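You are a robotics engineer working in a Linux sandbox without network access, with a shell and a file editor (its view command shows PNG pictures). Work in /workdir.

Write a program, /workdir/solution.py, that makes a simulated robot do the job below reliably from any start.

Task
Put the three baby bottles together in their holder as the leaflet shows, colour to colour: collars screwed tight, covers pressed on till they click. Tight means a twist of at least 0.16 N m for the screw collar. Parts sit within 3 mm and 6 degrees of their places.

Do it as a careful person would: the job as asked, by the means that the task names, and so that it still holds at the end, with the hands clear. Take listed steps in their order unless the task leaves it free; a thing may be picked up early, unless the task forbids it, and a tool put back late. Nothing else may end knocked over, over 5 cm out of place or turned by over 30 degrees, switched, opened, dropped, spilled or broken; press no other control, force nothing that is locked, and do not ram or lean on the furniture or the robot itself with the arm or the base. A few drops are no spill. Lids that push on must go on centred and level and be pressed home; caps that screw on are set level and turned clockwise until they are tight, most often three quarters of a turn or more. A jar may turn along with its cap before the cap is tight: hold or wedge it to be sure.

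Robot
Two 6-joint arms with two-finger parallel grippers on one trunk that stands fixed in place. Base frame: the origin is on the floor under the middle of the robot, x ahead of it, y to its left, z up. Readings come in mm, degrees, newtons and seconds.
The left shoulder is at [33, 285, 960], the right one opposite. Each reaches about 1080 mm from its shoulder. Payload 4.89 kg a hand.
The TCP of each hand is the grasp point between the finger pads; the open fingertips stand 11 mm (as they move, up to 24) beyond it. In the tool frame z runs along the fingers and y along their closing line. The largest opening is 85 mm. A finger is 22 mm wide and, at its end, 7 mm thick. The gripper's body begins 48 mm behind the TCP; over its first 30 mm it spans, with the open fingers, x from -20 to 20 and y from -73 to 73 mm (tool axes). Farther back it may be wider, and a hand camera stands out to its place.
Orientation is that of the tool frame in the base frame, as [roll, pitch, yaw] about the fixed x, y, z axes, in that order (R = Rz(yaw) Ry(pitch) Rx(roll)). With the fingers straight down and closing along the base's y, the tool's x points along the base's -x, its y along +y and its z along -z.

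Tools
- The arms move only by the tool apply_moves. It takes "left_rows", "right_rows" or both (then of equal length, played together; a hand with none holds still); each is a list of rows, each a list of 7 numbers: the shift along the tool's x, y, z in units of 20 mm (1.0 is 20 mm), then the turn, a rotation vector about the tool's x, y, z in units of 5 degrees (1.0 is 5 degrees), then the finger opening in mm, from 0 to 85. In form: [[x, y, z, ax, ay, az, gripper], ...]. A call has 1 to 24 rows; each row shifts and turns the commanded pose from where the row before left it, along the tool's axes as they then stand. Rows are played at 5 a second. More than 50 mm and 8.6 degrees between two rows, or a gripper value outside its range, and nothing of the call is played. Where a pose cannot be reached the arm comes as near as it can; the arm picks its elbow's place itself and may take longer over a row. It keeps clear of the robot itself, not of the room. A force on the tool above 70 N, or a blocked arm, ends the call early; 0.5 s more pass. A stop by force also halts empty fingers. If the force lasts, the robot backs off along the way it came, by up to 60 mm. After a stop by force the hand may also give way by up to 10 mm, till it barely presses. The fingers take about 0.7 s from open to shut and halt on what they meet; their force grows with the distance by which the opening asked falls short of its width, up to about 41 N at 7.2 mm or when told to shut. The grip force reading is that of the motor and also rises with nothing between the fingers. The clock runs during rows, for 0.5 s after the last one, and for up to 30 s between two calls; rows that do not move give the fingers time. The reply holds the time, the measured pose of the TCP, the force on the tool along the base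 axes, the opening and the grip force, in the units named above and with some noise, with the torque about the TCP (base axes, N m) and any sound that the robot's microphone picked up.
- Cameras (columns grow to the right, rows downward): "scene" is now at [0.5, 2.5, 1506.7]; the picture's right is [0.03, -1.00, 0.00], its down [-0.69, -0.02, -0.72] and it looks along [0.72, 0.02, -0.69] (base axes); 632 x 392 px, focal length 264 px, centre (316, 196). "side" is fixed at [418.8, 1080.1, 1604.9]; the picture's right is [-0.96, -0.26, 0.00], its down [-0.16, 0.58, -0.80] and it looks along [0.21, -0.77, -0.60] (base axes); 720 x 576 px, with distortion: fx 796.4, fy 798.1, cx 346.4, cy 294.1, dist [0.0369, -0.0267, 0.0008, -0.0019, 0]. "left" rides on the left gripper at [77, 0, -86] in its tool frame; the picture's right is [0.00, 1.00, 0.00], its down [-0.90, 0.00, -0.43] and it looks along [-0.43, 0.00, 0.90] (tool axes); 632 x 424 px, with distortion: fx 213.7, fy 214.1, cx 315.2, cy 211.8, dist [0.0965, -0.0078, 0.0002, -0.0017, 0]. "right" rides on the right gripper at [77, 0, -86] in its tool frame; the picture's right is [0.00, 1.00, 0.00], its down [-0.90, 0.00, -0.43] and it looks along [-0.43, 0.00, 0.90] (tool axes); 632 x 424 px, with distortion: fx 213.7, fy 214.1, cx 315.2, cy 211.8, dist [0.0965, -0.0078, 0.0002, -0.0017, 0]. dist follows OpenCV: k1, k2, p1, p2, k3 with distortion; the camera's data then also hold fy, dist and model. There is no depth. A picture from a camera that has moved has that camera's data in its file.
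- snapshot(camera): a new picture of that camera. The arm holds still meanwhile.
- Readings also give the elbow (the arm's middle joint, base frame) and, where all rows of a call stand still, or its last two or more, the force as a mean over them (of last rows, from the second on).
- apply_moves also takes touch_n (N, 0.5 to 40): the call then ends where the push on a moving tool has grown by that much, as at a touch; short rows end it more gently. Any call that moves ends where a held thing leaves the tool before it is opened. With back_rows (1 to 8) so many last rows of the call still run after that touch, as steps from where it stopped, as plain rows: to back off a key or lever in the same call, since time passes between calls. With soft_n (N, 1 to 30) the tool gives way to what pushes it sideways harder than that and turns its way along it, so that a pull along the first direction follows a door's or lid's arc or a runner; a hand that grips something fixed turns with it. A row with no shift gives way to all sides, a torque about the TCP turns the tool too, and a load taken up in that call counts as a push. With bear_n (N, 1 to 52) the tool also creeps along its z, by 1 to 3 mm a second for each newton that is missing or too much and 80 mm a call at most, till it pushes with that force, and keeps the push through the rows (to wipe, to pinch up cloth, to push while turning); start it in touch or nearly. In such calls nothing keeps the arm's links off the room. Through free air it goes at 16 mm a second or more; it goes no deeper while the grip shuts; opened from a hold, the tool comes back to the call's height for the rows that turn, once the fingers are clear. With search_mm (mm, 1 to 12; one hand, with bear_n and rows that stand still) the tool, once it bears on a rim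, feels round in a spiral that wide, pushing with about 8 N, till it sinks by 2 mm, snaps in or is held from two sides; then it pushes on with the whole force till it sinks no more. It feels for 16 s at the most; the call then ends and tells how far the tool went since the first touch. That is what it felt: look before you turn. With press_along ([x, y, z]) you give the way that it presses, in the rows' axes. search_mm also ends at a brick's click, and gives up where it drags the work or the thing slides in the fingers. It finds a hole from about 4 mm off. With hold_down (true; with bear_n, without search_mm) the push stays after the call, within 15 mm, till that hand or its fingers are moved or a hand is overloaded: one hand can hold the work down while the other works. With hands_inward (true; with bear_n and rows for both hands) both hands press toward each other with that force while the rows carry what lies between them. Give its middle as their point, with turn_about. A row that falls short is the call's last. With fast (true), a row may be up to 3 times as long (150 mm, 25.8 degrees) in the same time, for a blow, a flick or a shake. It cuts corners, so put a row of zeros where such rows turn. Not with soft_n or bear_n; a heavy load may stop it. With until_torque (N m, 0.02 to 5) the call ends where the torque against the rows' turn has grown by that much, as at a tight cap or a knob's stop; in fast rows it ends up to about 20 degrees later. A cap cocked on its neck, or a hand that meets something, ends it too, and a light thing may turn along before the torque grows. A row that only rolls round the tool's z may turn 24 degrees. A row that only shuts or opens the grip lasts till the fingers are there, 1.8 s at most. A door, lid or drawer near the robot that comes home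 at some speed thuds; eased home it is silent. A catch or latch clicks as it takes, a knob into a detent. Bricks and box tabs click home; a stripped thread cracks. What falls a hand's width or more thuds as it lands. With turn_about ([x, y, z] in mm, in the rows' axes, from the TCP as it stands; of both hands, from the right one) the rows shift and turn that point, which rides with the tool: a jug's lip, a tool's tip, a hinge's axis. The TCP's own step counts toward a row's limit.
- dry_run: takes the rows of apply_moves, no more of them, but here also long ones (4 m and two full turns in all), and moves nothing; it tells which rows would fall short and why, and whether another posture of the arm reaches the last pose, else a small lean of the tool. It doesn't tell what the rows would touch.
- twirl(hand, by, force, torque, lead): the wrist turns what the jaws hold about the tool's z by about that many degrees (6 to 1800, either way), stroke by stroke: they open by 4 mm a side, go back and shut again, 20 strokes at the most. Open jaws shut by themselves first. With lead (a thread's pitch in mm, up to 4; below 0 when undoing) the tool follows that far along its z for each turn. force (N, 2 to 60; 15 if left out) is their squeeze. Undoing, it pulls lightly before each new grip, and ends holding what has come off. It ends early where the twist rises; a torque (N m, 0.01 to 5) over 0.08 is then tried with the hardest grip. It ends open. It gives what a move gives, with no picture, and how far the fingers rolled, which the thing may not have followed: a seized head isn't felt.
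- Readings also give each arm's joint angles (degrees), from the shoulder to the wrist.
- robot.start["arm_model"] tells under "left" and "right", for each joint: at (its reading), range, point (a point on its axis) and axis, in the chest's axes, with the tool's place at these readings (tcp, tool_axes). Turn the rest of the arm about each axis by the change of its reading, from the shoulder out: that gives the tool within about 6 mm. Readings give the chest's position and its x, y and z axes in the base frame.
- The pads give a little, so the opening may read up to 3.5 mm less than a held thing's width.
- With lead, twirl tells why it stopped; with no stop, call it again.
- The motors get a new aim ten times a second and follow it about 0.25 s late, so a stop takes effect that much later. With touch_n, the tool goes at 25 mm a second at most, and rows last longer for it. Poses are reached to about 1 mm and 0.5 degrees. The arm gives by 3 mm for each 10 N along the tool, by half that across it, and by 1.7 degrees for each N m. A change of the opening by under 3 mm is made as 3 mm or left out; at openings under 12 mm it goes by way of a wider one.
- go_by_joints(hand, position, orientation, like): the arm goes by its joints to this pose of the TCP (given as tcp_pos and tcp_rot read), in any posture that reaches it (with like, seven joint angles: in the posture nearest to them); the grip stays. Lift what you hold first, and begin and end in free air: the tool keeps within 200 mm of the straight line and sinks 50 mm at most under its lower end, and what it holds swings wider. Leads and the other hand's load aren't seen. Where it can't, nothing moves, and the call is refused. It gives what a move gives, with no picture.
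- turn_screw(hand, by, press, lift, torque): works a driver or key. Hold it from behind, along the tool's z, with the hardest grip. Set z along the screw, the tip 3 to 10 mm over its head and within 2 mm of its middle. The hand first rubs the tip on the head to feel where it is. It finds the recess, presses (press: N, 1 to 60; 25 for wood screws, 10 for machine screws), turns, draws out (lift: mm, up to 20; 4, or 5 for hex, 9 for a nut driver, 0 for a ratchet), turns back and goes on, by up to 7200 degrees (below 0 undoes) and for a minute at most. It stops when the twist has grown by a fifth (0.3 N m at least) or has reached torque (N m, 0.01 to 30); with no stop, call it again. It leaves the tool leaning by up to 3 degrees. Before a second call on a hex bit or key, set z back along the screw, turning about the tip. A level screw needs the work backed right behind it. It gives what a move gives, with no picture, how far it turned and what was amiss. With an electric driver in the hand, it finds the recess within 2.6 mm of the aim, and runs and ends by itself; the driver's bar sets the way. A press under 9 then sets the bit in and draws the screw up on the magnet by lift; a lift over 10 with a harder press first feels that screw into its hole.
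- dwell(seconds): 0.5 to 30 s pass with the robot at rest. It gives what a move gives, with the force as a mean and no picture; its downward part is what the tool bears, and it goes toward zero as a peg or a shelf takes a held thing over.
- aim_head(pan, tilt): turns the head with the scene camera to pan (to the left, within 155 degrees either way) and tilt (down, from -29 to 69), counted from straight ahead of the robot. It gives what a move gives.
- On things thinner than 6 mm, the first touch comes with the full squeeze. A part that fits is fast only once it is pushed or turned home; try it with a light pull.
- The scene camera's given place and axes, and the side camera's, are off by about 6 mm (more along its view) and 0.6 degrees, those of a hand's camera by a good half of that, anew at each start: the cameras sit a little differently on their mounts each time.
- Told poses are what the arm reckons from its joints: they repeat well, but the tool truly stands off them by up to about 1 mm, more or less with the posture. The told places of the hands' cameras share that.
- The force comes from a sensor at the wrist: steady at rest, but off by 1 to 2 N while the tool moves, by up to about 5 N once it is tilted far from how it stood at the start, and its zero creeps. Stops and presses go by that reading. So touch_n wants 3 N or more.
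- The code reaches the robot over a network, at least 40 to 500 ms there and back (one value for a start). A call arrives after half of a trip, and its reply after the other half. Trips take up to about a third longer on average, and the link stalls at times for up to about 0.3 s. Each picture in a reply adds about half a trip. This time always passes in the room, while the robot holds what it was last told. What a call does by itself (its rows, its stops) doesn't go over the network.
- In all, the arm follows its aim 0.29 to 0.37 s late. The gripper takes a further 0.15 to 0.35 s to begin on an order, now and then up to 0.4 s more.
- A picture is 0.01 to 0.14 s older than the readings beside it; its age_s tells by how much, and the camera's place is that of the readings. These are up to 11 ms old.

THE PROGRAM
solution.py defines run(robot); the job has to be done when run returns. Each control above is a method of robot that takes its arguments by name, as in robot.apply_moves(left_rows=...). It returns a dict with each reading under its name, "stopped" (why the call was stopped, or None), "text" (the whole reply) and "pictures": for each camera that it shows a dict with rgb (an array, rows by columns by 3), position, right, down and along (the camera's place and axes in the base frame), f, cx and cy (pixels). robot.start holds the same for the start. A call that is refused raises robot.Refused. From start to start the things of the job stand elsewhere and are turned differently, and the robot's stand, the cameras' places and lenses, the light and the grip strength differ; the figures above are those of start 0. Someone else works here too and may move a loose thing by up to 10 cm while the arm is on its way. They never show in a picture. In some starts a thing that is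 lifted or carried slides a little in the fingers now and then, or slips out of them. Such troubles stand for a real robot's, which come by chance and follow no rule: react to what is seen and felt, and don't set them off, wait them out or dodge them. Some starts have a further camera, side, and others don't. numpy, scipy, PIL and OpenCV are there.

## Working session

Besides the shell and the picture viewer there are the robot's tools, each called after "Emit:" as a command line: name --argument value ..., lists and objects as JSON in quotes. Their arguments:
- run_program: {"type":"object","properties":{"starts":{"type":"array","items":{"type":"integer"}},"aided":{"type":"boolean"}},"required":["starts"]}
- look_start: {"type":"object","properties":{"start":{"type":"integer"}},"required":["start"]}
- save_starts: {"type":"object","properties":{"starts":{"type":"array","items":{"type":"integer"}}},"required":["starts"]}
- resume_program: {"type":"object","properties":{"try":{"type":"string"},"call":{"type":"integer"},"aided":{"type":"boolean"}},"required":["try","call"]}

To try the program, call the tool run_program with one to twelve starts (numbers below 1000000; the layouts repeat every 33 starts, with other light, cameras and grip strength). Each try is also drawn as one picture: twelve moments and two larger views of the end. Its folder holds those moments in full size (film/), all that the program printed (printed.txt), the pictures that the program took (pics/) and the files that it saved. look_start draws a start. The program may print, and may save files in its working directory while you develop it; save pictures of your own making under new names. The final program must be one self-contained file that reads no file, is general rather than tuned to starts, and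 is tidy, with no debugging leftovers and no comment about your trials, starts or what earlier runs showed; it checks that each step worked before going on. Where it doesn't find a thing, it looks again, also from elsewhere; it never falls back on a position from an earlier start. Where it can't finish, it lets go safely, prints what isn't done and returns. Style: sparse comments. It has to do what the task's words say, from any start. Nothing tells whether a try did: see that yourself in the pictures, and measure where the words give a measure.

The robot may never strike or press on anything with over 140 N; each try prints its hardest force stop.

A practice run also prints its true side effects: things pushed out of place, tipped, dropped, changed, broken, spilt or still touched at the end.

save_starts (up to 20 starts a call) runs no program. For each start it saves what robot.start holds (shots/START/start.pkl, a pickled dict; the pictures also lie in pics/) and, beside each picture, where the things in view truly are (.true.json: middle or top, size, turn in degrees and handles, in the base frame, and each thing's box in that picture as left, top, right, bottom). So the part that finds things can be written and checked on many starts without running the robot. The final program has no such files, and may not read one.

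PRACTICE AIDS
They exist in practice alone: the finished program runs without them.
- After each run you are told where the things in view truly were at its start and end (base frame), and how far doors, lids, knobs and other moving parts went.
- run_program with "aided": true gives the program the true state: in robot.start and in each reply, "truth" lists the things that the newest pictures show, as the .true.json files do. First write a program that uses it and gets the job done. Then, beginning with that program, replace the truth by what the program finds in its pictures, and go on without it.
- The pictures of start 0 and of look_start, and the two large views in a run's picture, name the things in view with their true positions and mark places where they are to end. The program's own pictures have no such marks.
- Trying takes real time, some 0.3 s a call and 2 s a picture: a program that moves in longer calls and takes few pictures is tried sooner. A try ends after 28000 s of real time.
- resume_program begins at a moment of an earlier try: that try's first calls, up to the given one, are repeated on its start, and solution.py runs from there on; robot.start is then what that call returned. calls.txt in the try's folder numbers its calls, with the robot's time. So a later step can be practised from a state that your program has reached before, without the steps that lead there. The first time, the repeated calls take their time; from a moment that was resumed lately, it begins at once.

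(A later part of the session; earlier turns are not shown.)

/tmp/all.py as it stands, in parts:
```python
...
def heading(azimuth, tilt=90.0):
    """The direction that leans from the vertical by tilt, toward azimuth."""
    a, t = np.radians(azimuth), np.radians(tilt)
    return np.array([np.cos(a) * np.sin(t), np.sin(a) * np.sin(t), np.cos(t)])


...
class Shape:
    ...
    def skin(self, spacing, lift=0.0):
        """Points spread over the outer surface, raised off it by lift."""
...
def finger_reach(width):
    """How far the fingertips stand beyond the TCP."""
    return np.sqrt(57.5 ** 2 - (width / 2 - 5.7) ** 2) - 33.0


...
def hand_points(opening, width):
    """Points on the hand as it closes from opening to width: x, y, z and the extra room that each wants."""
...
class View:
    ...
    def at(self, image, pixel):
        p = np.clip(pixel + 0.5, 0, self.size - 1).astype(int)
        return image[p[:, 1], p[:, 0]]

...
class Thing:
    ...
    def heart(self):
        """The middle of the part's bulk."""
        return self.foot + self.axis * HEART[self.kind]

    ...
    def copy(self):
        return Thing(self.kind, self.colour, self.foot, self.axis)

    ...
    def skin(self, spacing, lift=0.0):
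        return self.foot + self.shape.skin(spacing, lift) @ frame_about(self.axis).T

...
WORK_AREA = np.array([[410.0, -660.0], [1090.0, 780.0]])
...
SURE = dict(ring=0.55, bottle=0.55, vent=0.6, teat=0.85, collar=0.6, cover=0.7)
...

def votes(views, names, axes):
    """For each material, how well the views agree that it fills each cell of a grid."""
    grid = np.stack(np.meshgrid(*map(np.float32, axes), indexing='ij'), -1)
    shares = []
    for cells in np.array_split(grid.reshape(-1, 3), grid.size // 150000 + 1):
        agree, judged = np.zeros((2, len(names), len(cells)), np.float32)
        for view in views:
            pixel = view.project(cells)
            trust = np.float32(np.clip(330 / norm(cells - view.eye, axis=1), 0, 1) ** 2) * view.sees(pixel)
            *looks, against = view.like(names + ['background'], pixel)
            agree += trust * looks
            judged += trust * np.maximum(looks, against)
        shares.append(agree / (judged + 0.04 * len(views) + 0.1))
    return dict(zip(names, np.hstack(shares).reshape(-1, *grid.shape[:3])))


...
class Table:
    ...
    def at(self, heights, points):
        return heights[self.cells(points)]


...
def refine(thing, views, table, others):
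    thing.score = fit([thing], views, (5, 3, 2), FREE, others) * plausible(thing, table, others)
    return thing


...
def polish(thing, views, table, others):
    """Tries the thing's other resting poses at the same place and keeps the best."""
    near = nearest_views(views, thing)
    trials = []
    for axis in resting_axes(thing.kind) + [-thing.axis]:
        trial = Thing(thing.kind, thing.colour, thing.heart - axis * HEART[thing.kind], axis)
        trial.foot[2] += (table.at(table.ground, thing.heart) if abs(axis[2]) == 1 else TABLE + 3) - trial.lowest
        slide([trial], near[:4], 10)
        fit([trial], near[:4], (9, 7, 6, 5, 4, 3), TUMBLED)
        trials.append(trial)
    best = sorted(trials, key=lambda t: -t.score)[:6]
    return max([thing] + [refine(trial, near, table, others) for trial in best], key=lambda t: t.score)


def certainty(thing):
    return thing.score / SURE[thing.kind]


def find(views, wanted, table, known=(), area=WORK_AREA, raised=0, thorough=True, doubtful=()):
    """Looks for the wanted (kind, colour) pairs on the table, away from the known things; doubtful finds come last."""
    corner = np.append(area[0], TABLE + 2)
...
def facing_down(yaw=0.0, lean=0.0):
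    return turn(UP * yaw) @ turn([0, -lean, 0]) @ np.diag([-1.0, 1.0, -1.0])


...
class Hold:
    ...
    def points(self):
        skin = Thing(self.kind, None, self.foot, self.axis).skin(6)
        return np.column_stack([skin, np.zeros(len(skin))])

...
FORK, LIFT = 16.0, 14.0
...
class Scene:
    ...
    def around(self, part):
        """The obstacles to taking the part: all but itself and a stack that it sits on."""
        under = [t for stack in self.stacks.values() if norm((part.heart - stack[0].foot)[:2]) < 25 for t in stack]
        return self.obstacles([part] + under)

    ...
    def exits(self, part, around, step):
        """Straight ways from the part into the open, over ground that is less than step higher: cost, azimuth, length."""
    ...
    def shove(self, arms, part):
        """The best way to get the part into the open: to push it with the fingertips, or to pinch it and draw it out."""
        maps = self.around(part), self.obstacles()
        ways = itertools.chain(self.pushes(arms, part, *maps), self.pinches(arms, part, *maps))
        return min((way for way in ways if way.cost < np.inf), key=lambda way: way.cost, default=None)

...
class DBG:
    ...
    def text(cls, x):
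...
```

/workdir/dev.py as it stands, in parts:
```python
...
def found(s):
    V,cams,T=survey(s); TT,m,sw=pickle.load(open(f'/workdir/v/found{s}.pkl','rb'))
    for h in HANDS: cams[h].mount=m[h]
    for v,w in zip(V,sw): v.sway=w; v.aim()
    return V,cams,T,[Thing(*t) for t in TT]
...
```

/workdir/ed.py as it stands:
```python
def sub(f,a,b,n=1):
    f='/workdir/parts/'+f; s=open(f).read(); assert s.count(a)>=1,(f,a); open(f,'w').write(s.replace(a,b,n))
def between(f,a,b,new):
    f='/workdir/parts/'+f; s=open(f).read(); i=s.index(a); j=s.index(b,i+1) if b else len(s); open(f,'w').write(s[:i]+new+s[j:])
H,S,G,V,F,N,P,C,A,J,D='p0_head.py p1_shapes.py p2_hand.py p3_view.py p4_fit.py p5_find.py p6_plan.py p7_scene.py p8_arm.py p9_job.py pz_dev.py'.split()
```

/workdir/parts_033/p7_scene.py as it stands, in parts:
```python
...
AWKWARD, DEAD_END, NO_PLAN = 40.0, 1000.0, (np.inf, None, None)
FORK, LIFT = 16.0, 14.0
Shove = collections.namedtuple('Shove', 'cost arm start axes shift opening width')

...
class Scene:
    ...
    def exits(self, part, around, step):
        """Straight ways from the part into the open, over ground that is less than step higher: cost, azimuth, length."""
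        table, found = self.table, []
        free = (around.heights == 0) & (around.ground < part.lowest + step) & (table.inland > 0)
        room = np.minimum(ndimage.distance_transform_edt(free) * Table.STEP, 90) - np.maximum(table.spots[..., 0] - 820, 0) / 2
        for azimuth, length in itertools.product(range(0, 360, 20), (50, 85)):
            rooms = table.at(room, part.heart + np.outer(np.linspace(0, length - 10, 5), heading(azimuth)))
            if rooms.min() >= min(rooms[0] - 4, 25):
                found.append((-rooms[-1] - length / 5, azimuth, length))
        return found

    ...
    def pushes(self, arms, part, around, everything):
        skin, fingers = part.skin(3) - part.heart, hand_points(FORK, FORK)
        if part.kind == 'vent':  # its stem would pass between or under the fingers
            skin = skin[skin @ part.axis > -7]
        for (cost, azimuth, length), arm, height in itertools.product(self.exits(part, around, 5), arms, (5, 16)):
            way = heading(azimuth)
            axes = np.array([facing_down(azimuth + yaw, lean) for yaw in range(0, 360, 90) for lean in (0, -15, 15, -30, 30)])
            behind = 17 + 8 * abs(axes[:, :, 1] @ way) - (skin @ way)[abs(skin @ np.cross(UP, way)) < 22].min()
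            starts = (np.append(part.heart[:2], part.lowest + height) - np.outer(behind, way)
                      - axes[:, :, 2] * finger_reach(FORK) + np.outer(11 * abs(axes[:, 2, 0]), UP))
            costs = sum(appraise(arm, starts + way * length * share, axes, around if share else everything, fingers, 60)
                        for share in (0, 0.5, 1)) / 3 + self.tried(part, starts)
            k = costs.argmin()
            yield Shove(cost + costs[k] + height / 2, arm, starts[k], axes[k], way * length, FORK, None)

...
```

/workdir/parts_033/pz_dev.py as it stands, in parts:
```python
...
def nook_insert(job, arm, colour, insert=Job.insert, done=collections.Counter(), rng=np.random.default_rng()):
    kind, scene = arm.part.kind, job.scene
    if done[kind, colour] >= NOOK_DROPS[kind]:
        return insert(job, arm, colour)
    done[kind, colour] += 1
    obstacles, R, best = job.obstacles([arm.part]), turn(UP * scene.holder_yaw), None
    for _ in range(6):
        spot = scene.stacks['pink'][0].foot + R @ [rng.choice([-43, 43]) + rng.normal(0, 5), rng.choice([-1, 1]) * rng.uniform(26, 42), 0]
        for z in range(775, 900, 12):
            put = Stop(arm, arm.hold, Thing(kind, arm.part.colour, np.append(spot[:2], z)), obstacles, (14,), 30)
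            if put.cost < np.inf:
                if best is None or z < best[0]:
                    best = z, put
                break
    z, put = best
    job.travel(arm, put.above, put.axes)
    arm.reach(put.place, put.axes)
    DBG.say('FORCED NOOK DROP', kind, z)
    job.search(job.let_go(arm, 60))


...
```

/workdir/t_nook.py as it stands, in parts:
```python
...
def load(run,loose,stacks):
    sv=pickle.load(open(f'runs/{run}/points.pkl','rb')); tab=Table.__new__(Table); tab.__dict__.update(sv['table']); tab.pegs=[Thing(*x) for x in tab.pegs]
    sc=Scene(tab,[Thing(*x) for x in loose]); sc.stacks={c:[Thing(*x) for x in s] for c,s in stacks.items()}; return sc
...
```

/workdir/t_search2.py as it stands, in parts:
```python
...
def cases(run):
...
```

```bash
cd /workdir && cat > /tmp/e.py <<'EOF'
from ed import *
sub(N, """    best = sorted(trials, key=lambda t: -t.score)[:6]
    return max([thing] + [refine(trial, near, table, others) for trial in best], key=lambda t: t.score)


def certainty(thing):
    return thing.score / SURE[thing.kind]
""", """    best = sorted(trials, key=certainty)[-6:]
    return max([thing] + [refine(trial, near, table, others) for trial in best], key=certainty)
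""")
sub(N, """def votes(""", """def certainty(thing):
    thin_rim_up = thing.kind == 'cover' and thing.tilt > 150
    return thing.score / SURE[thing.kind] * (1.2 if thin_rim_up else 1)


def votes(""")
EOF
PYTHONPATH=/workdir python /tmp/e.py; cat > t_z3.py <<'EOF'
import dev; from dev import *
from t_search2 import *
for run in sys.argv[1:]:
    for run,n,V,table,things,th,t in cases(run):
        if th.kind!='cover': continue
        area=np.clip(th.heart[:2]+[[-220],[220]],*WORK_AREA)
        f=find(V,[(th.kind,th.colour)],table,things[:-1]+table.pegs,area,raised=10)
        c=sorted(dev.CANDS,key=certainty)[::-1]
        print(run,n,t['centre'],t['tilt'],[DBG.text(x)+' c%.2f'%certainty(x) for x in f],[(round(x.tilt),round(certainty(x),2)) for x in c[:5]],flush=True)
EOF
(python t_z3.py 033_start100 033_start102 > v/z0.txt &); python t_z3.py 033_start101 033_start103 029_start70 029_start71 029_start99; sleep 10; cat v/z0.txt
```

```text
033_start101 242 [818.0, -60.0, 763.0] 180 ['<yellow cover [817.31 -58.27 763.43] t178 s0.66> c1.13'] [(178, np.float64(1.13)), (178, np.float64(1.13)), (178, np.float64(1.13)), (178, np.float64(1.12)), (3, np.float64(0.82))]
033_start101 248 [695.0, -166.0, 773.0] 104 ['<yellow cover [ 694.79 -166.11  773.81] t103 s0.84> c1.20'] [(103, np.float64(1.2)), (103, np.float64(1.19)), (103, np.float64(1.19)), (90, np.float64(0.63)), (82, np.float64(0.6))]
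033_start101 272 [776.0, -58.0, 763.0] 180 ['<green cover [776.7  -56.58 763.67] t179 s0.58> c0.99'] [(179, np.float64(0.99)), (179, np.float64(0.99)), (4, np.float64(0.72)), (3, np.float64(0.6)), (10, np.float64(0.6))]
033_start101 278 [737.0, -262.0, 774.0] 104 ['<green cover [ 736.49 -261.73  772.95] t104 s0.81> c1.16'] [(104, np.float64(1.16)), (104, np.float64(1.15)), (104, np.float64(1.15)), (103, np.float64(0.89)), (89, np.float64(0.62))]
033_start101 287 [809.0, -67.0, 763.0] 180 ['<pink cover [808.91 -66.14 761.77] t178 s0.59> c1.02'] [(178, np.float64(1.02)), (178, np.float64(1.02)), (178, np.float64(1.0)), (5, np.float64(0.59)), (10, np.float64(0.58))]
033_start101 293 [691.0, -171.0, 773.0] 103 ['<pink cover [ 690.45 -170.18  773.51] t103 s0.82> c1.17'] [(103, np.float64(1.17)), (103, np.float64(1.17)), (103, np.float64(1.17)), (103, np.float64(1.16)), (94, np.float64(0.62))]
033_start103 370 [752.0, -100.0, 763.0] 180 ['<green cover [ 751.43 -101.3   762.41] t176 s0.58> c1.00'] [(176, np.float64(1.0)), (176, np.float64(1.0)), (176, np.float64(0.96)), (2, np.float64(0.89)), (3, np.float64(0.88))]
033_start103 401 [598.0, 265.0, 773.0] 104 ['<green cover [596.32 264.06 773.08] t104 s0.80> c1.14'] [(104, np.float64(1.14)), (104, np.float64(1.14)), (104, np.float64(1.13)), (95, np.float64(0.54)), (93, np.float64(0.53))]
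033_start103 420 [672.0, -95.0, 763.0] 180 ['<pink cover [672.24 -96.7  765.36] t178 s0.67> c1.15'] [(178, np.float64(1.15)), (179, np.float64(1.14)), (178, np.float64(1.14)), (3, np.float64(0.64)), (2, np.float64(0.61))]
033_start103 426 [633.0, -298.0, 773.0] 90 ['<pink cover [ 633.28 -299.05  773.62] t90 s0.89> c1.27'] [(90, np.float64(1.27)), (90, np.float64(1.26)), (90, np.float64(1.26)), (90, np.float64(1.24)), (176, np.float64(0.62))]
033_start100 275 [631.0, -18.0, 765.0] 103 ['<green cover [630.6  -18.59 765.34] t105 s0.73> c1.04'] [(105, np.float64(1.04)), (103, np.float64(0.99)), (176, np.float64(0.5)), (87, np.float64(0.46)), (4, np.float64(0.42))]
033_start100 306 [627.0, 495.0, 771.0] 0 ['<yellow cover [626.87 495.4  771.64] t0 s0.82> c1.17'] [(0, np.float64(1.17)), (0, np.float64(1.17)), (0, np.float64(1.17)), (0, np.float64(1.17)), (0, np.float64(1.17))]
033_start100 311 [824.0, -69.0, 766.0] 107 ['<yellow cover [824.6  -69.1  766.36] t107 s0.77> c1.10'] [(107, np.float64(1.1)), (107, np.float64(1.1)), (95, np.float64(0.61)), (172, np.float64(0.5)), (173, np.float64(0.46))]
033_start100 317 [675.0, 386.0, 771.0] 0 ['<yellow cover [674.94 386.09 770.84] t1 s0.79> c1.13'] [(1, np.float64(1.13)), (1, np.float64(1.13)), (1, np.float64(1.13)), (1, np.float64(1.13)), (1, np.float64(1.13))]
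033_start100 322 [756.0, 388.0, 771.0] 0 ['<yellow cover [756.75 388.79 771.39] t1 s0.81> c1.16'] [(1, np.float64(1.16)), (1, np.float64(1.16)), (1, np.float64(1.15)), (1, np.float64(1.15)), (1, np.float64(1.15))]
033_start102 396 [677.0, -36.0, 763.0] 180 ['<green cover [674.41 -38.23 763.65] t174 s0.41> c0.71'] [(174, np.float64(0.71)), (178, np.float64(0.69)), (5, np.float64(0.57)), (6, np.float64(0.47)), (6, np.float64(0.42))]
033_start102 402 [643.0, -261.0, 773.0] 90 ['<green cover [ 643.06 -261.25  773.36] t90 s0.79> c1.13'] [(90, np.float64(1.13)), (90, np.float64(1.13)), (90, np.float64(1.13)), (90, np.float64(1.12)), (99, np.float64(0.59))]
033_start102 413 [761.0, 165.0, 765.0] 90 ['<yellow cover [760.33 165.13 764.95] t90 s0.83> c1.18'] [(90, np.float64(1.18)), (87, np.float64(0.59)), (93, np.float64(0.59)), (176, np.float64(0.5)), (96, np.float64(0.43))]
033_start102 438 [667.0, 365.0, 773.0] 104 ['<pink cover [666.07 364.79 773.45] t104 s0.84> c1.20'] [(104, np.float64(1.2)), (104, np.float64(1.2)), (103, np.float64(1.19)), (103, np.float64(1.19)), (14, np.float64(0.57))]
```

```bash
cd /workdir && cat t_nook2.py; cat v/hard.txt; cat parts/p2_hand.py; cat parts/p6_plan.py
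```

```text
import sys; args=sys.argv[1:]; sys.argv=['x','1']
from t_nook import *
# t_nook2.py part nparts [kinds] [only indices file]
cases=pickle.load(open('v/nooks.pkl','rb'))
for i,(run,loose,stacks,col,where) in list(enumerate(cases))[int(args[0])::int(args[1])]:
    if len(args)>2 and loose[-1][0] not in args[2] and str(i) not in args[2].split(','): continue
    sc=load(run,loose,stacks); t=sc.loose[-1]; t0=time.time(); r=judge(sc,t,col)
    out=np.sign((t.heart-sc.stacks['pink'][0].foot)@turn(UP*sc.holder_yaw)[:,1])*turn(UP*sc.holder_yaw)[:,1]
    print(r,t.kind,round(t.tilt),i,where,'out %.1f'%(t.axis@out),t.middle.round(),round(time.time()-t0),flush=True)
38,56,58,62,64,66,68,72,76,80,86,88,92,94,96,100,102,110,112,114,120,122,130,132,134,142,144,150,158,160,164,168,172,178,180,182,192,194,206,210,212,218,222,9,29,47,57,59,61,63,73,75,81,83,87,93,97,99,103,111,115,117,121,123,129,131,135,137,143,157,165,167,171,177,185,211,213,217,219,221,223,227,229,


# ---------------------------------------------------------------- the gripper's shape, in the tool frame

def finger_reach(width):
    """How far the fingertips stand beyond the TCP."""
    return np.sqrt(57.5 ** 2 - (width / 2 - 5.7) ** 2) - 33.0


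def finger_links(width):
    """Each link of the two fingers as a (y, z) outline and half its width in x."""
    y, tip = width / 2, finger_reach(width)
    links = [([(y, tip), (y + 7, tip), (y + 10, tip - 36), (y, tip - 38)], 11),
             ([(y + 7, tip - 3), (y + 12.5, tip - 8), (y + 12.5, tip - 36), (y + 7, tip - 36)], 6),
             ([(y + 1, tip - 38), (y + 12, tip - 33), (y + 31, tip - 47), (y + 30, tip - 56), (y + 2, tip - 50)], 14),
             ([(y + 2, tip - 40), (y + 13, tip - 42), (20, -82), (7, -76)], 20),
             ([(y + 19, tip - 52), (y + 32, tip - 50), (y * 0.3 + 56, -92 + (85 - width) * 0.28), (30, -90)], 14)]
    return [(np.array(outline) * [side, 1], half) for outline, half in links for side in (1, -1)]


def prism(outline, half, spacing):
    """Points on the sides of a (y, z) outline drawn out along x."""
    rim = np.vstack([np.linspace(a, b, int(np.ceil(norm(b - a) / spacing)), endpoint=False)
                     for a, b in zip(outline, np.roll(outline, -1, 0))])
    return np.array([(x, y, z) for x in np.linspace(-half, half, int(np.ceil(2 * half / spacing)) + 1) for y, z in rim])


def box(x, y, z, spacing):
    return prism(np.array([(-y, z[0]), (y, z[0]), (y, z[1]), (-y, z[1])]), np.ptp(x) / 2, spacing) + [np.mean(x), 0, 0]


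@functools.lru_cache(maxsize=None)
def hand_points(opening, width):
    """Points on the hand as it closes from opening to width: x, y, z and the extra room that each wants."""
    links = finger_links(opening)
    barrel = [heading(azimuth) * 38 + UP * z for azimuth in range(0, 360, 24) for z in range(-100, -261, -20)]
    groups = [([prism(*link, 5.5) for link in links[:4] + finger_links(width)[:2]], 0),
              ([prism(*link, 10) for link in links[4:]], 2),
              ([box((-20, 20), 22, (-52, -100), 14), box((63, 98), 16, (-85, -118), 12), box((38, 63), 10, (-105, -125), 14),
                box((-54, -28), 18, (-83, -123), 14), np.array(barrel)], 6)]
    return np.vstack([np.column_stack([p, np.full(len(p), extra)]) for points, extra in groups for p in points])


# ---------------------------------------------------------------- the arms' geometry (the left one mirrors the right)

MIRROR = dict(left=np.array([1.0, -1.0, 1.0]), right=np.ones(3))
SHOULDER = np.array([60.0, -420.0, 960.0])
SIDESTEP, UPPER_ARM, FOREARM, WRIST, HAND_LENGTH = 134.0, 425.0, 392.0, 100.0, 242.0
JOINT_RANGE = np.array([[-100, 100], [-85, 105], [16, 150], [-55, 190], [22, 158], [-169, 169]])
TRAVEL_LEVEL, CARRY_LIMIT = MAT + 112, 950
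PARKED = np.array([470.0, -540.0, 1130.0])
LENS, GAZE = np.array([77.0, 0.0, -86.0]), np.array([-0.43, 0.0, 0.9])
WRIST_BALL = 45 * np.array([-UP] + [heading(azimuth, tilt) for tilt in (95, 135) for azimuth in range(0, 360, 60)])


def arm_plane(swing):
    c, s = np.cos(swing), np.sin(swing)
    return np.stack([c, s, 0 * c], -1), np.stack([-s, c, 0 * c], -1)


def joints_for(hand, places, axes):
    """The joint angles for these tool poses; the arm stretches straight toward those beyond its reach."""
    flip = MIRROR[hand]
    x, z = axes[..., 0] * flip, axes[..., 2] * flip
    wrist = places * flip - HAND_LENGTH * z - SHOULDER
    swing = np.arctan2(wrist[..., 1], wrist[..., 0]) - np.arcsin(SIDESTEP / np.maximum(norm(wrist[..., :2], axis=-1), SIDESTEP))
    out, side = arm_plane(swing)
    pitch = np.pi / 2 + np.arctan2(-(z * out).sum(-1), -z[..., 2])
    link = out * np.sin(pitch)[..., None] + UP * np.cos(pitch)[..., None]
    r, h = ((wrist - WRIST * link) * out).sum(-1), (wrist - WRIST * link)[..., 2]
    elbow = np.arccos(np.clip((r * r + h * h - UPPER_ARM ** 2 - FOREARM ** 2) / (2 * UPPER_ARM * FOREARM), -1, 1))
    lift = np.arctan2(r, h) - np.arctan2(FOREARM * np.sin(elbow), UPPER_ARM + FOREARM * np.cos(elbow))
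    roll = np.arctan2((x * np.cross(link, z)).sum(-1), -(x * link).sum(-1))
    bend = np.arccos(np.clip((z * side).sum(-1), -1, 1))
    return np.degrees(np.stack([swing, lift, elbow, lift + elbow + np.pi / 2 - pitch, bend, roll], -1))


def pose_at(hand, joints):
    """The tool's places and axes at these joint angles, and points along the wrist and forearm."""
    swing, lift, elbow, nod, bend, roll = np.radians(np.moveaxis(joints, -1, 0))[..., None]
    out, side = arm_plane(swing[..., 0])
    pitch = lift + elbow + np.pi / 2 - nod
    upper, fore, link = (out * np.sin(a) + UP * np.cos(a) for a in (lift, lift + elbow, pitch))
    z = np.cross(side, link) * np.sin(bend) + side * np.cos(bend)
    x = np.cross(link, z) * np.sin(roll) - link * np.cos(roll)
    end = SHOULDER + UPPER_ARM * upper + FOREARM * fore
    wrist = end + SIDESTEP * side + WRIST * link
    spine = ([wrist, wrist - 25 * z] + [wrist - k * link for k in (50, 110)] + [end + k * side for k in (-15, 35, 85)]
             + [end - k * fore for k in (60, 120, 180)])
    flip = MIRROR[hand]
    axes = np.stack([x * flip, np.cross(z * flip, x * flip), z * flip], -1)
    return (wrist + HAND_LENGTH * z) * flip, axes, np.stack(spine, -2) * flip


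def within_range(joints):
    return ((joints >= JOINT_RANGE[:, 0]) & (joints <= JOINT_RANGE[:, 1])).all(-1)


def facing_down(yaw=0.0, lean=0.0):
    return turn(UP * yaw) @ turn([0, -lean, 0]) @ np.diag([-1.0, 1.0, -1.0])


def wound_back(hand, place):
    """The tool's axes, fingers down, from which the wrist can turn farthest clockwise."""
    return facing_down() @ turn(UP * (-160 - joints_for(hand, place, facing_down())[5] * MIRROR[hand][1]))


def pressing_poses(hand, spot):
    """Tool poses that have the shut fingertips on the spot: upright, or leaning for more reach."""
    x, y, _ = spot - SHOULDER * MIRROR[hand]
    yaw = np.degrees(np.arctan2(y, x))
    upright = [(facing_down(yaw + roll), 0) for roll in range(0, 360, 30)]
    leaning = [(facing_down(yaw, lean) @ turn(UP * 90 * way), 7 * way) for lean in (8, 16) for way in (-1, 1)]
    return [(spot - axes @ [0, -edge, finger_reach(0)], axes) for axes, edge in upright + leaning]


# ---------------------------------------------------------------- keeping clear

class Obstacles:
    """A height map of what the hands must keep clear of, swollen by a series of margins."""
    MARGINS = (0, 2, 4, 6, 9, 13, 18, 24)
    AISLE = (-720, 860)

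    def __init__(self, ground, heights):
        self.ground, self.heights = ground, heights
        discs = {margin: cv2.getStructuringElement(cv2.MORPH_ELLIPSE, (margin // 2 * 2 + 1,) * 2) for margin in self.MARGINS}
        self.floors = np.dstack([np.int16(cv2.dilate(heights, disc) + margin + 0.5) for margin, disc in discs.items()])

    def gap(self, hand, joints, carried):
        """The least room left round the arm, and the points that its tool carries, in each posture."""
        places, axes, spine = pose_at(hand, joints)
        arm = (spine[:, :, None] + WRIST_BALL).reshape(len(joints), -1, 3)
        points = np.hstack([places[:, None] + carried[:, :3] @ axes.transpose(0, 2, 1), arm])
        extra = np.append(carried[:, 3], np.full(arm.shape[1], 10))
        cells = Table.cells(points)
        beside = np.append(-4, self.MARGINS)[(points[..., 2:] > self.floors[cells]).sum(-1)] - extra
        height = points[..., 2] - self.ground[cells] - extra
        below = 4 * (height - 1) + 8 * ramp(height, 2, -0.5)  # the fingertips may just graze the ground
        wall = np.minimum(points[..., 1] - self.AISLE[0], self.AISLE[1] - points[..., 1])
        other_hand = norm(spine - (PARKED + UP * 130) * MIRROR[hand] * [1, -1, 1], axis=2).min(1) - 240
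        return np.minimum(np.minimum(np.minimum(beside, below), wall).min(1), other_hand)


def climb(hand, place, axes, rise):
    """Joint angles on the way straight up; at full stretch the hand draws in."""
    way = []
    for height in np.linspace(0, rise, int(np.ceil(rise / 30)) + 1):
        inward = unit((SHOULDER * MIRROR[hand] - place) * [1, 1, 0])
        choices = joints_for(hand, place + UP * height + np.outer(np.arange(0, 150, 3), inward), axes)
        way.append(choices[np.argmax(choices[:, 2] > JOINT_RANGE[2, 0] - 2)])
    return np.array(way)


def crossing(hand, start, end):
    """Joint angles between two postures, spaced for one row each."""
    places, axes, _ = pose_at(hand, np.linspace(start, end, 21))
    turns = [norm(turn_of(a.T @ b)) for a, b in zip(axes, axes[1:])]
    return np.linspace(start, end, int(20 * max(norm(np.diff(places, axis=0), axis=1).max() / 40, max(turns) / 7.5)) + 2)


def route(hand, start, end, obstacles, carried, ceiling=1120, room=12):
    """The lowest clear way between two poses, as up to three legs: up, across and down."""
    ends = obstacles.gap(hand, np.array([joints_for(hand, *pose) for pose in (start, end)]), carried)
    lows = [place[2] + (carried[:, :3] @ axes[2]).min() for place, axes in (start, end)]
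    lowest = max(min(lows), TRAVEL_LEVEL if norm(start[0] - end[0]) > 70 else 0)
    for level in sorted({lowest, max(lows + [lowest])} | {z for z in range(830, ceiling + 1, 30) if z > lowest}):
        up, down = (climb(hand, *pose, max(level - low, 0)) for pose, low in zip((start, end), lows))
        across = crossing(hand, up[-1], down[-1])
        wanted = room if len(across) > 3 else min(room, ends.min())
        if (obstacles.gap(hand, np.linspace(up[-1], down[-1], 3 * len(across)), carried).min() >= wanted
                and all(obstacles.gap(hand, leg, carried).min() >= min(gap, room / 3) - 2
                        for leg, gap in zip((up, down), ends))):
            return [leg[1:] for leg in (up, across, down[::-1]) if len(leg) > 1]
    return None


# ---------------------------------------------------------------- choosing grips

# For each kind: from which end the grip is measured (1: foot), how far the fingers stay from that end, and the width there.
# The first grip is the one to assemble with; the others serve to lay a part down another way.
GRIPS = dict(bottle=[(1, 54, 51), (1, 24, 51), (-1, 34, 51)], vent=[(1, 73, 20), (-1, 26, 8), (1, 34, 8), (1, 14, 8)],
             teat=[(1, 4.5, 28), (1, 28, 11), (-1, 7, 28)], collar=[(1, 3, 49), (-1, 7, 49)], cover=[(1, 7, 49), (-1, 26, 49)],
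             ring=[(1, 5, 58)])
LOOK_RISE = 80.0


def way_out(axes):
    """The steepest direction that runs between the pads."""
    return unit(UP - axes[..., 1] * axes[..., 2, 1:2])


class Hold:
    """How a part lies in the hand: its foot and axis in the tool's frame."""

    def __init__(self, kind, end, clear, width, slant):
        self.kind, self.width, self.slant, self.taken_at = kind, width, slant, 0.0
        along, side = heading(0, 180 - slant), np.copysign(1, slant)
        beyond = min(np.interp(abs(slant), [0, 15, 30, 45, 60, 90], [-11, -6, -2, 0, 2, 7]), width / 2 - 1)
        corner = np.array([-11 * side, 0, finger_reach(width)])
        origin = corner - beyond * side * heading(0, 90 - slant) - clear * along
        self.foot, self.axis = origin + along * SHAPES[kind].top * (end < 0), along * end

    def points(self):
        skin = Thing(self.kind, None, self.foot, self.axis).skin(6)
        return np.column_stack([skin, np.zeros(len(skin))])

    def fits(self):
        x, y, z, _ = self.points().T
        fouls_pad = (abs(x) < 12) & (abs(y) > self.width / 2 + 2) & (z < finger_reach(self.width) + 1)
        return not (fouls_pad | (abs(x) < 24) & (z < -40)).any()

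    def poses(self, thing):
        """The tool poses, all round the part's axis, that have the part where the thing is."""
        level = np.cross(UP, thing.axis) if 0.5 < thing.tilt < 179.5 else np.array([0.0, 1.0, 0.0])
        spins = turn(np.outer(np.arange(0, 360, 15), UP))
        axes = frame_with(thing.axis, level) @ spins @ frame_with(self.axis, np.array([0.0, 1.0, 0.0])).T
        return thing.foot - axes @ self.foot, axes

    def pose_near(self, thing, axes):
        """The tool pose, turned least from these axes, that has the part where the thing is."""
        now = axes @ self.axis
        axes = turn(unit(np.cross(now, thing.axis)) * angle_between(now, thing.axis)) @ axes
        return thing.foot - axes @ self.foot, axes


def holds(kind, assembling):
    every = [Hold(kind, *grip, slant) for grip in GRIPS[kind][:1 if assembling else None] for slant in range(-90, 91, 15)]
    return [hold for hold in every if hold.fits()]


def bites(part):
    """Tool poses from all sides in which the pads would get hold of some portion of the part: lists by width."""
    found = collections.defaultdict(list)
    x, tip = (grid.reshape(-1, 1) for grid in np.mgrid[-27:28:3, -24:13:3])
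    skin = part.skin(2) - part.heart
    for azimuth, lean in itertools.product(range(0, 360, 15), (0, 20, 35, 50, 65)):
        axes = facing_down(azimuth, lean)
        across, y, along = (skin @ axes).T
        inset = np.minimum(11 - abs(across - x), 18 - abs(along - tip + 18))
        (low, high), (firm_low, firm_high) = ((np.where(inset > rim, y, 99).min(1), np.where(inset > rim, y, -99).max(1))
                                              for rim in (0, 3.5))
        taper = np.maximum(firm_low - low, high - firm_high)
        for k in np.flatnonzero((taper < 2.6) & (high - low > 6) & (high - low < 70)):
            width = 2 * int(np.ceil((high[k] - low[k]) / 2))
            contacts = [skin[(inset[k] > 0) & (abs(y - side) < 1.5)].mean(0) for side in (low[k], high[k])]
            skew = angle_between(contacts[1] - contacts[0], axes[:, 1])
            if skew < 28:
                place = part.heart + axes @ [x[k, 0], (low[k] + high[k]) / 2, tip[k, 0] - finger_reach(width)]
                insecure = 4 * taper[k] + skew / 2 + np.hypot(x[k, 0], tip[k, 0] - 8) / 2 + max(width - 2 * part.shape.radius, 0)
                found[width] += [(insecure, place, axes @ turn(UP * roll)) for roll in (0, 180)]
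    return found


def appraise(arm, places, axes, obstacles, carried, rise):
    """The cost of working at each pose, coming from rise above it; infinite where that can't be done."""
    joints = joints_for(arm.hand, places, axes)
    above = joints_for(arm.hand, places + way_out(axes) * rise, axes)
    lean = np.degrees(np.arccos(np.clip(-axes[:, 2, 2], -1, 1)))
    usable = (within_range(joints) & within_range(above) & (abs(joints - above)[:, 5] < 90)
              & (lean < 80) & (abs(axes[:, 2, 1]) < 0.52))
    gap = np.full(len(places), -1.0)
    if usable.any():
        gap[usable] = np.minimum(obstacles.gap(arm.hand, joints[usable], carried),
                                 obstacles.gap(arm.hand, (2 * joints + above)[usable] / 3, carried))
    cost = (0.4 * np.maximum(10 - gap, 0) ** 2 + (lean / 25) ** 2 + (4 * axes[:, 2, 1]) ** 2 + ((joints[:, 4] - 90) / 30) ** 2
            + 4 * ramp(above[:, 2], 45, 16) + 3 * ramp(joints[:, 0], 25, 60) + abs(joints - arm.joints).max(1) / 90)
    return np.where(gap >= 2, cost, np.inf)


class Stop:
    """The cheapest way for the arm to have its hand at the thing, with the fingers open by one of the spreads."""

    def __init__(self, arm, hold, thing, obstacles, spreads, rise):
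        self.arm, self.hold, self.thing, self.obstacles, self.rise = arm, hold, thing, obstacles, rise
        places, axes = hold.poses(thing)
        costs = np.array([appraise(arm, places, axes, obstacles, hand_points(hold.width + spread, hold.width), rise) + 6 * k
                          for k, spread in enumerate(spreads)])
        k, n = np.unravel_index(costs.argmin(), costs.shape)
        self.cost, self.place, self.axes, self.opening = costs[k, n], places[n], axes[n], hold.width + spreads[k]
        self.above = self.place + way_out(self.axes) * rise


def connected(pick, put):
    """Whether there is a clear way to the pick, and a low one with the load on to the put."""
    hand, start, end = pick.arm.hand, (pick.above, pick.axes), (put.above, put.axes)
    loaded = np.vstack([hand_points(pick.hold.width, pick.hold.width), pick.hold.points()])
    return (route(hand, (PARKED * MIRROR[hand], facing_down()), start, pick.obstacles, hand_points(pick.opening, pick.opening))
            and route(hand, start, end, pick.obstacles, loaded, CARRY_LIMIT))


def plans(arms, part, around, goals, assembling):
    """Ways to take the part and bring it to one of the goals (thing, obstacles, rise): (cost, pick, put), cheapest first."""
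    found = []
    for arm, hold in itertools.product(arms, holds(part.kind, assembling)):
        pick = Stop(arm, hold, part, around, (20, 9), LOOK_RISE)
        for goal, obstacles, rise in goals if pick.cost < np.inf else ():
            put = Stop(arm, hold, goal, obstacles, (12,), rise)
            if put.cost < np.inf:
                awkward = abs(hold.slant) / 8 + 2 * (hold.slant != 0) + 2 * arm.failures[part.kind, part.colour, hold.slant]
                found.append((pick.cost + put.cost + awkward, pick, put))
    return (plan for plan in sorted(found, key=lambda plan: plan[0]) if connected(*plan[1:]))


def viewpoints(arm, spot, obstacles):
    """Tool poses from which the hand's camera sees the spot from different sides, in the order to visit them."""
    outward = unit((spot - SHOULDER * MIRROR[arm.hand]) * [1, 1, 0])
    found = []
    for side in range(0, 360, 90):
        axes = np.array([turn(np.cross(outward, UP) * lean) @ facing_down(side + yaw)
                         for lean in (0, 15, 30) for yaw in (0, -20, 20)])
        places = spot - axes @ (LENS + 290 * GAZE)
        cost = appraise(arm, places, axes, obstacles, hand_points(85, 85) + [0, 0, 0, 8], 0)
        if cost.min() < np.inf:
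            found.append((places[cost.argmin()], axes[cost.argmin()]))
    return sorted(found, key=lambda pose: joints_for(arm.hand, *pose)[5])
```

```bash
cd /workdir && cat t_nook.py | head -50; cat parts/p8_arm.py
```

```text
from t_mc2 import *
# t_nook.py seed n : parts lying against the stacks
TILTS=dict(bottle=[90],vent=[77,77,127,180],teat=[0,114,114,114,114,114],collar=[0,0,180,180,90],cover=[0,180,93,93,93])
def load(run,loose,stacks):
    sv=pickle.load(open(f'runs/{run}/points.pkl','rb')); tab=Table.__new__(Table); tab.__dict__.update(sv['table']); tab.pegs=[Thing(*x) for x in tab.pegs]
    sc=Scene(tab,[Thing(*x) for x in loose]); sc.stacks={c:[Thing(*x) for x in s] for c,s in stacks.items()}; return sc
def nook(kind):
    while True:
        run=runs[rng.integers(len(runs))]
        sv=pickle.load(open(f'runs/{run}/points.pkl','rb')); keys=[k for k in sv if k!='table' and min(map(len,sv[k]['stacks'].values()))==ORDER.index(kind)+1]
        if not keys: continue
        p=sv[keys[rng.integers(len(keys))]]; sc=load(run,p['loose'],p['stacks']); tab=sc.table
        c=[t for t in sc.loose if t.kind==kind and any(colour_of(kind,c)==t.colour for c in sc.waiting_for(kind))]
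        if not c: continue
        part=c[rng.integers(len(c))]; col=[c for c in sc.waiting_for(kind) if colour_of(kind,c)==part.colour]
        sc.loose.remove(part); o=sc.obstacles(); g=cv2.erode(o.ground,np.ones((3,3)))
        R=turn(UP*sc.holder_yaw); side=rng.choice([-1,1]); along=rng.choice([-43,43])+rng.normal(0,8) if rng.random()<.6 else rng.uniform(-135,135)
        axis=heading(rng.uniform(0,360),rng.choice(TILTS[kind])); last=None; stop=rng.choice([0,0,rng.uniform(0,25)])
        def at(off):
            t=resting(part,sc.stacks['pink'][0].foot+R@[along,side*off,0],axis); drop(t,g,tab); return t
        def hits(t): s=t.skin(3); return (tab.at(o.heights,s)>s[:,2]).any()
        off=100
        while off>0 and not hits(at(off-2)): off-=2
        t=settle_on(at(off+stop),g,tab)
        if hits(t) or t.tilt<45 and t.tilt>30: continue
        return run,[(x.kind,x.colour,x.foot,x.axis) for x in sc.loose+[t]],p['stacks'],col,(round(along),round(off+stop))
if __name__=='__main__':
    cases=[nook(k) for k in ['bottle']*15+['vent']*40+['teat']*70+['collar']*45+['cover']*60]
    pickle.dump(cases,open('v/nooks.pkl','wb'))


# ---------------------------------------------------------------- moving an arm

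class Mishap(Exception):
    """A step didn't go as planned."""


class Arm:
    def __init__(self, robot, hand):
        self.robot, self.hand = robot, hand
        self.camera = Camera()
        self.opening = 85.0
        self.hold = self.part = None
        self.failures = collections.Counter()
        self.read(robot.start)

    def read(self, reply):
        self.place, angles, self.width, self.moment = (
            np.array(reply[f'{self.hand}_{name}'], float) for name in ('tcp_pos', 'tcp_rot', 'width', 'moment'))
        self.force = np.array(reply[f'{self.hand}_force'], float)  # DEV
        self.axes = Rotation.from_euler('xyz', angles, degrees=True).as_matrix()
        self.joints = joints_for(self.hand, self.place, self.axes)
        self.stopped, self.text = reply['stopped'], reply['text']
        DBG.reply(self, reply)  # DEV

    def carried(self):
        width = round(float(self.width))
        points = hand_points(max(width, round(self.opening)), width)
        return points if self.hold is None else np.vstack([points, self.hold.points()])

    def load(self):
        """The held part, where it is now."""
        self.part.foot, self.part.axis = self.place + self.axes @ self.hold.foot, self.axes @ self.hold.axis
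        return self.part

    def play(self, poses, **options):
        """Moves through the poses, one row each, and tells whether something stopped it."""
        rows, place, axes = [], self.place, self.axes
        for next_place, next_axes in poses:
            step = np.append(axes.T @ (next_place - place) / 20, turn_of(axes.T @ next_axes) / 5)
            rows.append(step.tolist() + [float(self.opening)])
            place, axes = next_place, next_axes
        for first in range(0, len(rows), 24):
            try:
                self.read(self.robot.apply_moves(**{f'{self.hand}_rows': rows[first:first + 24]}, **options))
            except self.robot.Refused as refusal:
                raise Mishap(f'a move was refused ({refusal})')
            if self.stopped:
                break
        stopped = self.stopped
        if self.hold is not None and 'left the tool' in (stopped or ''):
            self.read(self.robot.dwell(seconds=1))
        if self.hold is not None and self.opening < self.hold.width and self.width < self.opening + 1.2:
            self.load()
            self.hold = None
            raise Mishap(f'the {self.part.kind} slipped out of the fingers')
        return bool(stopped)

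    def line(self, place, axes, step, start=None):
        """Poses along the straight way there, at most step apart."""
        start, start_axes = start or (self.place, self.axes)
        twist = turn_of(axes @ start_axes.T)
        count = int(max(norm(place - start) / step, norm(twist) / 6)) + 1
        return [(start + (place - start) * k / count, turn(twist * k / count) @ start_axes) for k in range(1, count + 1)]

    def follow(self, poses):
        if self.play(poses + poses[-1:]) or norm(self.place - poses[-1][0]) > 8:
            raise Mishap(f'the {self.hand} arm was held up')

    def reach(self, place, axes):
        """Goes straight there through free air, and corrects what is left."""
        for _ in range(3):
            if norm(place - self.place) > 0.35 or norm(turn_of(axes @ self.axes.T)) > 0.3:
                self.follow(self.line(place, axes, 25))

    def roll_to(self, axes):
        """Turns the wrist the way that keeps it within its range."""
        joints = joints_for(self.hand, self.place, axes)
        count = int(abs(joints - self.joints)[5] / 20)
        if count:
            self.follow(list(zip(*pose_at(self.hand, np.linspace(self.joints, joints, count + 2)[1:])[:2])))

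    def rise(self, height, way=UP):
        goal, axes = self.place + way * height, self.axes
        self.play(self.line(goal, axes, 15) + [(goal, axes)])
        if norm(goal - self.place) > 5:  # after pressing, the first part of the way only takes the push off
            self.follow(self.line(goal, axes, 15))

    def feel(self, place, axes, force, slow=0.0):
        """Goes straight there until it touches something, the last stretch slowly; tells whether it touched."""
        before = place - unit(place - self.place) * min(slow, norm(place - self.place))
        poses = self.line(before, axes, 5 if slow else 10) + self.line(place, axes, 1.5, (before, axes))
        return self.play(poses, touch_n=force)

    def grip(self, opening):
        self.opening = min(opening, 85.0)
        self.play([(self.place, self.axes)])

    def bear(self, force, rows=3):
        self.play([(self.place, self.axes)] * rows, bear_n=force, press_along=(-UP @ self.axes).tolist())

    def look(self):
        picture = self.robot.snapshot(camera=self.hand)
        DBG.picture(self, picture)  # DEV
        return View(picture['pictures'][self.hand], self.camera, (self.place, self.axes), float(self.width))
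```

```bash
cd /workdir && cat > /tmp/e.py <<'EOF'
from ed import *
sub(C, "itertools.product(range(0, 360, 20), (50, 85))", "itertools.product(range(0, 360, 20), (24, 50, 85))")
sub(C, """        skin, fingers = part.skin(3) - part.heart, hand_points(FORK, FORK)
""", """        skin = part.skin(3) - part.heart
""")
sub(C, """        for (cost, azimuth, length), arm, height in itertools.product(self.exits(part, around, 5), arms, (5, 16)):
            way = heading(azimuth)
            axes = np.array([facing_down(azimuth + yaw, lean) for yaw in range(0, 360, 90) for lean in (0, -15, 15, -30, 30)])
""", """        for (cost, azimuth, length), arm, push in itertools.product(self.exits(part, around, 5), arms, PUSHES):
            (opening, height, leans), way = push, heading(azimuth)
            axes = np.array([facing_down(azimuth + yaw, lean) for yaw in range(0, 360, 90) for lean in leans])
            fingers = hand_points(opening, opening)
""")
sub(C, "axes[:, :, 2] * finger_reach(FORK)", "axes[:, :, 2] * finger_reach(opening)")
sub(C, "way * length, FORK, None)", "way * length, opening, None)")
sub(C, "FORK, LIFT = 16.0, 14.0\n", """# Ways to push with the fingertips (opening, height, leans), and how high a pinched part is lifted.
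PUSHES, LIFT = [(16.0, 5, (0, -15, 15, -30, 30)), (16.0, 16, (0, -15, 15, -30, 30)), (0.0, 4, (-45, 45, -60, 60))], 14.0
""")
EOF
PYTHONPATH=/workdir python /tmp/e.py; grep -n "def judge" -A22 t_mc2.py; cat > t_z4.py <<'EOF'
import dev; from dev import *
import map as M
from t_nook import load
sv=pickle.load(open('runs/033_start103/points.pkl','rb')); k=[k for k in sv if k!='table' and k>660][0]
sc=load('033_start103',sv[k]['loose'],sv[k]['stacks']); t=[t for t in sc.loose if t.kind=='teat'][0]
print(DBG.text(t),t.axis)
for d in (0,8,16,24):
    u=t.copy(); u.foot=u.foot+[0,-d,0]; sc.loose[sc.loose.index(t) if d==0 else -1:][:0]=[]
    sc.loose=[x for x in sc.loose if x.kind!='teat']+[u]
    t0=time.time(); s=sc.shove(M.ARMS,u); print(d,s and (s.cost,s.arm.hand,s.start,s.axes[:,2],s.shift,s.opening,s.width),time.time()-t0)
EOF
python t_z4.py
```

```text
Traceback (most recent call last):
  File "/workdir/t_z4.py", line 3, in <module>
    from t_nook import load
  File "/workdir/t_nook.py", line 1, in <module>
    from t_mc2 import *
  File "/workdir/t_mc2.py", line 2, in <module>
    from t_mc import judge
  File "/workdir/t_mc.py", line 3, in <module>
    rng=np.random.default_rng(int(sys.argv[1])); runs=[os.path.basename(d) for d in sorted(glob.glob('runs/02[2-8]_start*')) if os.path.exists(d+'/points.pkl')]
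                                  ~~~~~~~~^^^
IndexError: list index out of range
```

```bash
cd /workdir && python t_z4.py 1; grep -n "def judge" -A22 t_mc.py
```

```text
<beige teat [670.6   26.01 764.48] t114 s0.00> [-0.04  0.92 -0.4 ]
0 (np.float64(-5.58727099700125), 'right', array([680.26, -32.67, 781.09]), array([-0.12,  0.7 , -0.71]), array([-4.17, 23.64,  0.  ]), 0.0, None) 3.1697866916656494
8 (np.float64(-8.388746953218618), 'right', array([680.26, -40.67, 781.09]), array([-0.12,  0.7 , -0.71]), array([-4.17, 23.64,  0.  ]), 0.0, None) 2.7896435260772705
16 (np.float64(-67.23479760460148), 'right', array([671.4 , -24.05, 781.7 ]), array([ 0.  ,  0.57, -0.82]), array([-14.76, -83.71,   0.  ]), 54, 40) 2.85770845413208
24 (np.float64(-83.24019337005859), 'right', array([671.4 , -25.16, 782.99]), array([ 0.  ,  0.34, -0.94]), array([-14.76, -83.71,   0.  ]), 54, 40) 3.7654459476470947
26:def judge(sc,t,col):
27-    goals=[sc.goal(t.kind,c,t) for c in col]
28-    p=next(plans(ARMS,t,sc.around(t),goals,True),NO_PLAN)
29-    if p[0]<AWKWARD: return 'direct'
30-    d=sc.detour(ARMS,t,goals)
31-    if p[0]<d[0]+AWKWARD/2: return 'awkward'
32-    if d[0]==np.inf: s=sc.shove(ARMS,t); return 'none' if s is None else 'drag' if s.width is None else f'pinch w{s.width}+{s.opening-s.width} c{s.cost:.0f} lean{angle_between(s.axes[:,2],-UP):.0f}'
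33-    return ('detour' if d[0]<DEAD_END else 'deadend')+f'{d[2].thing.tilt:.0f}w{d[1].hold.width}'+('*' if p[0]<np.inf else '')
34-if __name__=='__main__':
35-    bad=[]
36-    for i in range(int(sys.argv[2])):
37-        run,sc,t,col=sample(); t0=time.time(); r=judge(sc,t,col)
38-        near=sorted((round(norm((o.heart-t.heart)[:2])),o.kind) for o in sc.things if o is not t)[:2]
39-        print(r,t.kind,round(t.tilt),run,t.middle.round(),near,round(time.time()-t0),flush=True)
40-        if r in ('none','drag'): bad.append((run,[(o.kind,o.colour,o.foot,o.axis) for o in sc.loose],{c:[(o.kind,o.colour,o.foot,o.axis) for o in s] for c,s in sc.stacks.items()},col)); pickle.dump(bad,open(f'v/bad{sys.argv[1]}.pkl','wb'))
```

```bash
cd /workdir && cat > /tmp/e.py <<'EOF'
from ed import *
sub(C, """        table, found = self.table, []
""", """        table, skin, found = self.table, part.skin(4), []
""")
sub(C, """                found.append((-rooms[-1] - length / 5, azimuth, length))
""", """                fouled = max((table.at(around.heights, skin + heading(azimuth) * d) > skin[:, 2]).mean() for d in (8, 16, 24))
                found.append((150 * fouled - rooms[-1] - length / 5, azimuth, length))
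""")
EOF
PYTHONPATH=/workdir python /tmp/e.py; python t_z4.py 1;  (timeout 550 python t_nook2.py 0 2 $(cat v/hard.txt) > v/n0.txt 2>&1 &) ; timeout 550 python t_nook2.py 1 2 $(cat v/hard.txt) > v/n1.txt 2>&1; sleep 10; cat v/n0.txt v/n1.txt | grep -v "^pinch\|^detour" | cut -c1-120; cat v/n0.txt v/n1.txt | wc -l
```

```text
<beige teat [670.6   26.01 764.48] t114 s0.00> [-0.04  0.92 -0.4 ]
0 (np.float64(9.378603298328365), 'left', array([659.96,  82.49, 777.82]), array([ 0.15, -0.85, -0.5 ]), array([  4.17, -23.64,   0.  ]), 0.0, None) 3.2706425189971924
8 (np.float64(8.936481010307219), 'right', array([680.26, -40.67, 781.09]), array([-0.12,  0.7 , -0.71]), array([-4.17, 23.64,  0.  ]), 0.0, None) 2.8130621910095215
16 (np.float64(-67.23479760460148), 'right', array([671.4 , -24.05, 781.7 ]), array([ 0.  ,  0.57, -0.82]), array([-14.76, -83.71,   0.  ]), 54, 40) 2.917553186416626
24 (np.float64(-83.24019337005859), 'right', array([671.4 , -25.16, 782.99]), array([ 0.  ,  0.34, -0.94]), array([-14.76, -83.71,   0.  ]), 54, 40) 3.8638484477996826
drag teat 97 64 (135, 0) out -0.8 [863. 100. 761.] 5
drag teat 110 86 (40, 16) out -0.9 [734.  62. 764.] 3
drag teat 110 96 (50, 26) out 0.3 [608.  45. 764.] 4
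drag teat 110 110 (-36, 26) out 0.4 [696. 143. 764.] 4
drag teat 109 114 (-42, 16) out -0.9 [721.  45. 764.] 3
drag collar 90 150 (-127, 38) out 0.7 [737. 233. 776.] 8
none teat 110 103 (44, 14) out -0.9 [707. -14. 764.] 3
none collar 90 143 (42, 0) out 0.0 [693. -10. 776.] 7
82
```

```bash
cd /workdir && sed -i 's/^NOOK_DROPS = .*/NOOK_DROPS = dict(teat=2, collar=0, cover=1, vent=1, bottle=0)/; s/rng.uniform(26, 42), 0\]/(rng.uniform(5, 28) if kind == "teat" else rng.uniform(22, 40)), 0]/' parts/pz_dev.py && python build.py && grep -n "NOOK_DROPS =\|uniform(5" solution.py
```

```text
2246 lines
2162:NOOK_DROPS = dict(teat=2, collar=0, cover=1, vent=1, bottle=0)
2217:        spot = scene.stacks['pink'][0].foot + R @ [rng.choice([-43, 43]) + rng.normal(0, 5), rng.choice([-1, 1]) * (rng.uniform(5, 28) if kind == "teat" else rng.uniform(22, 40)), 0]
```

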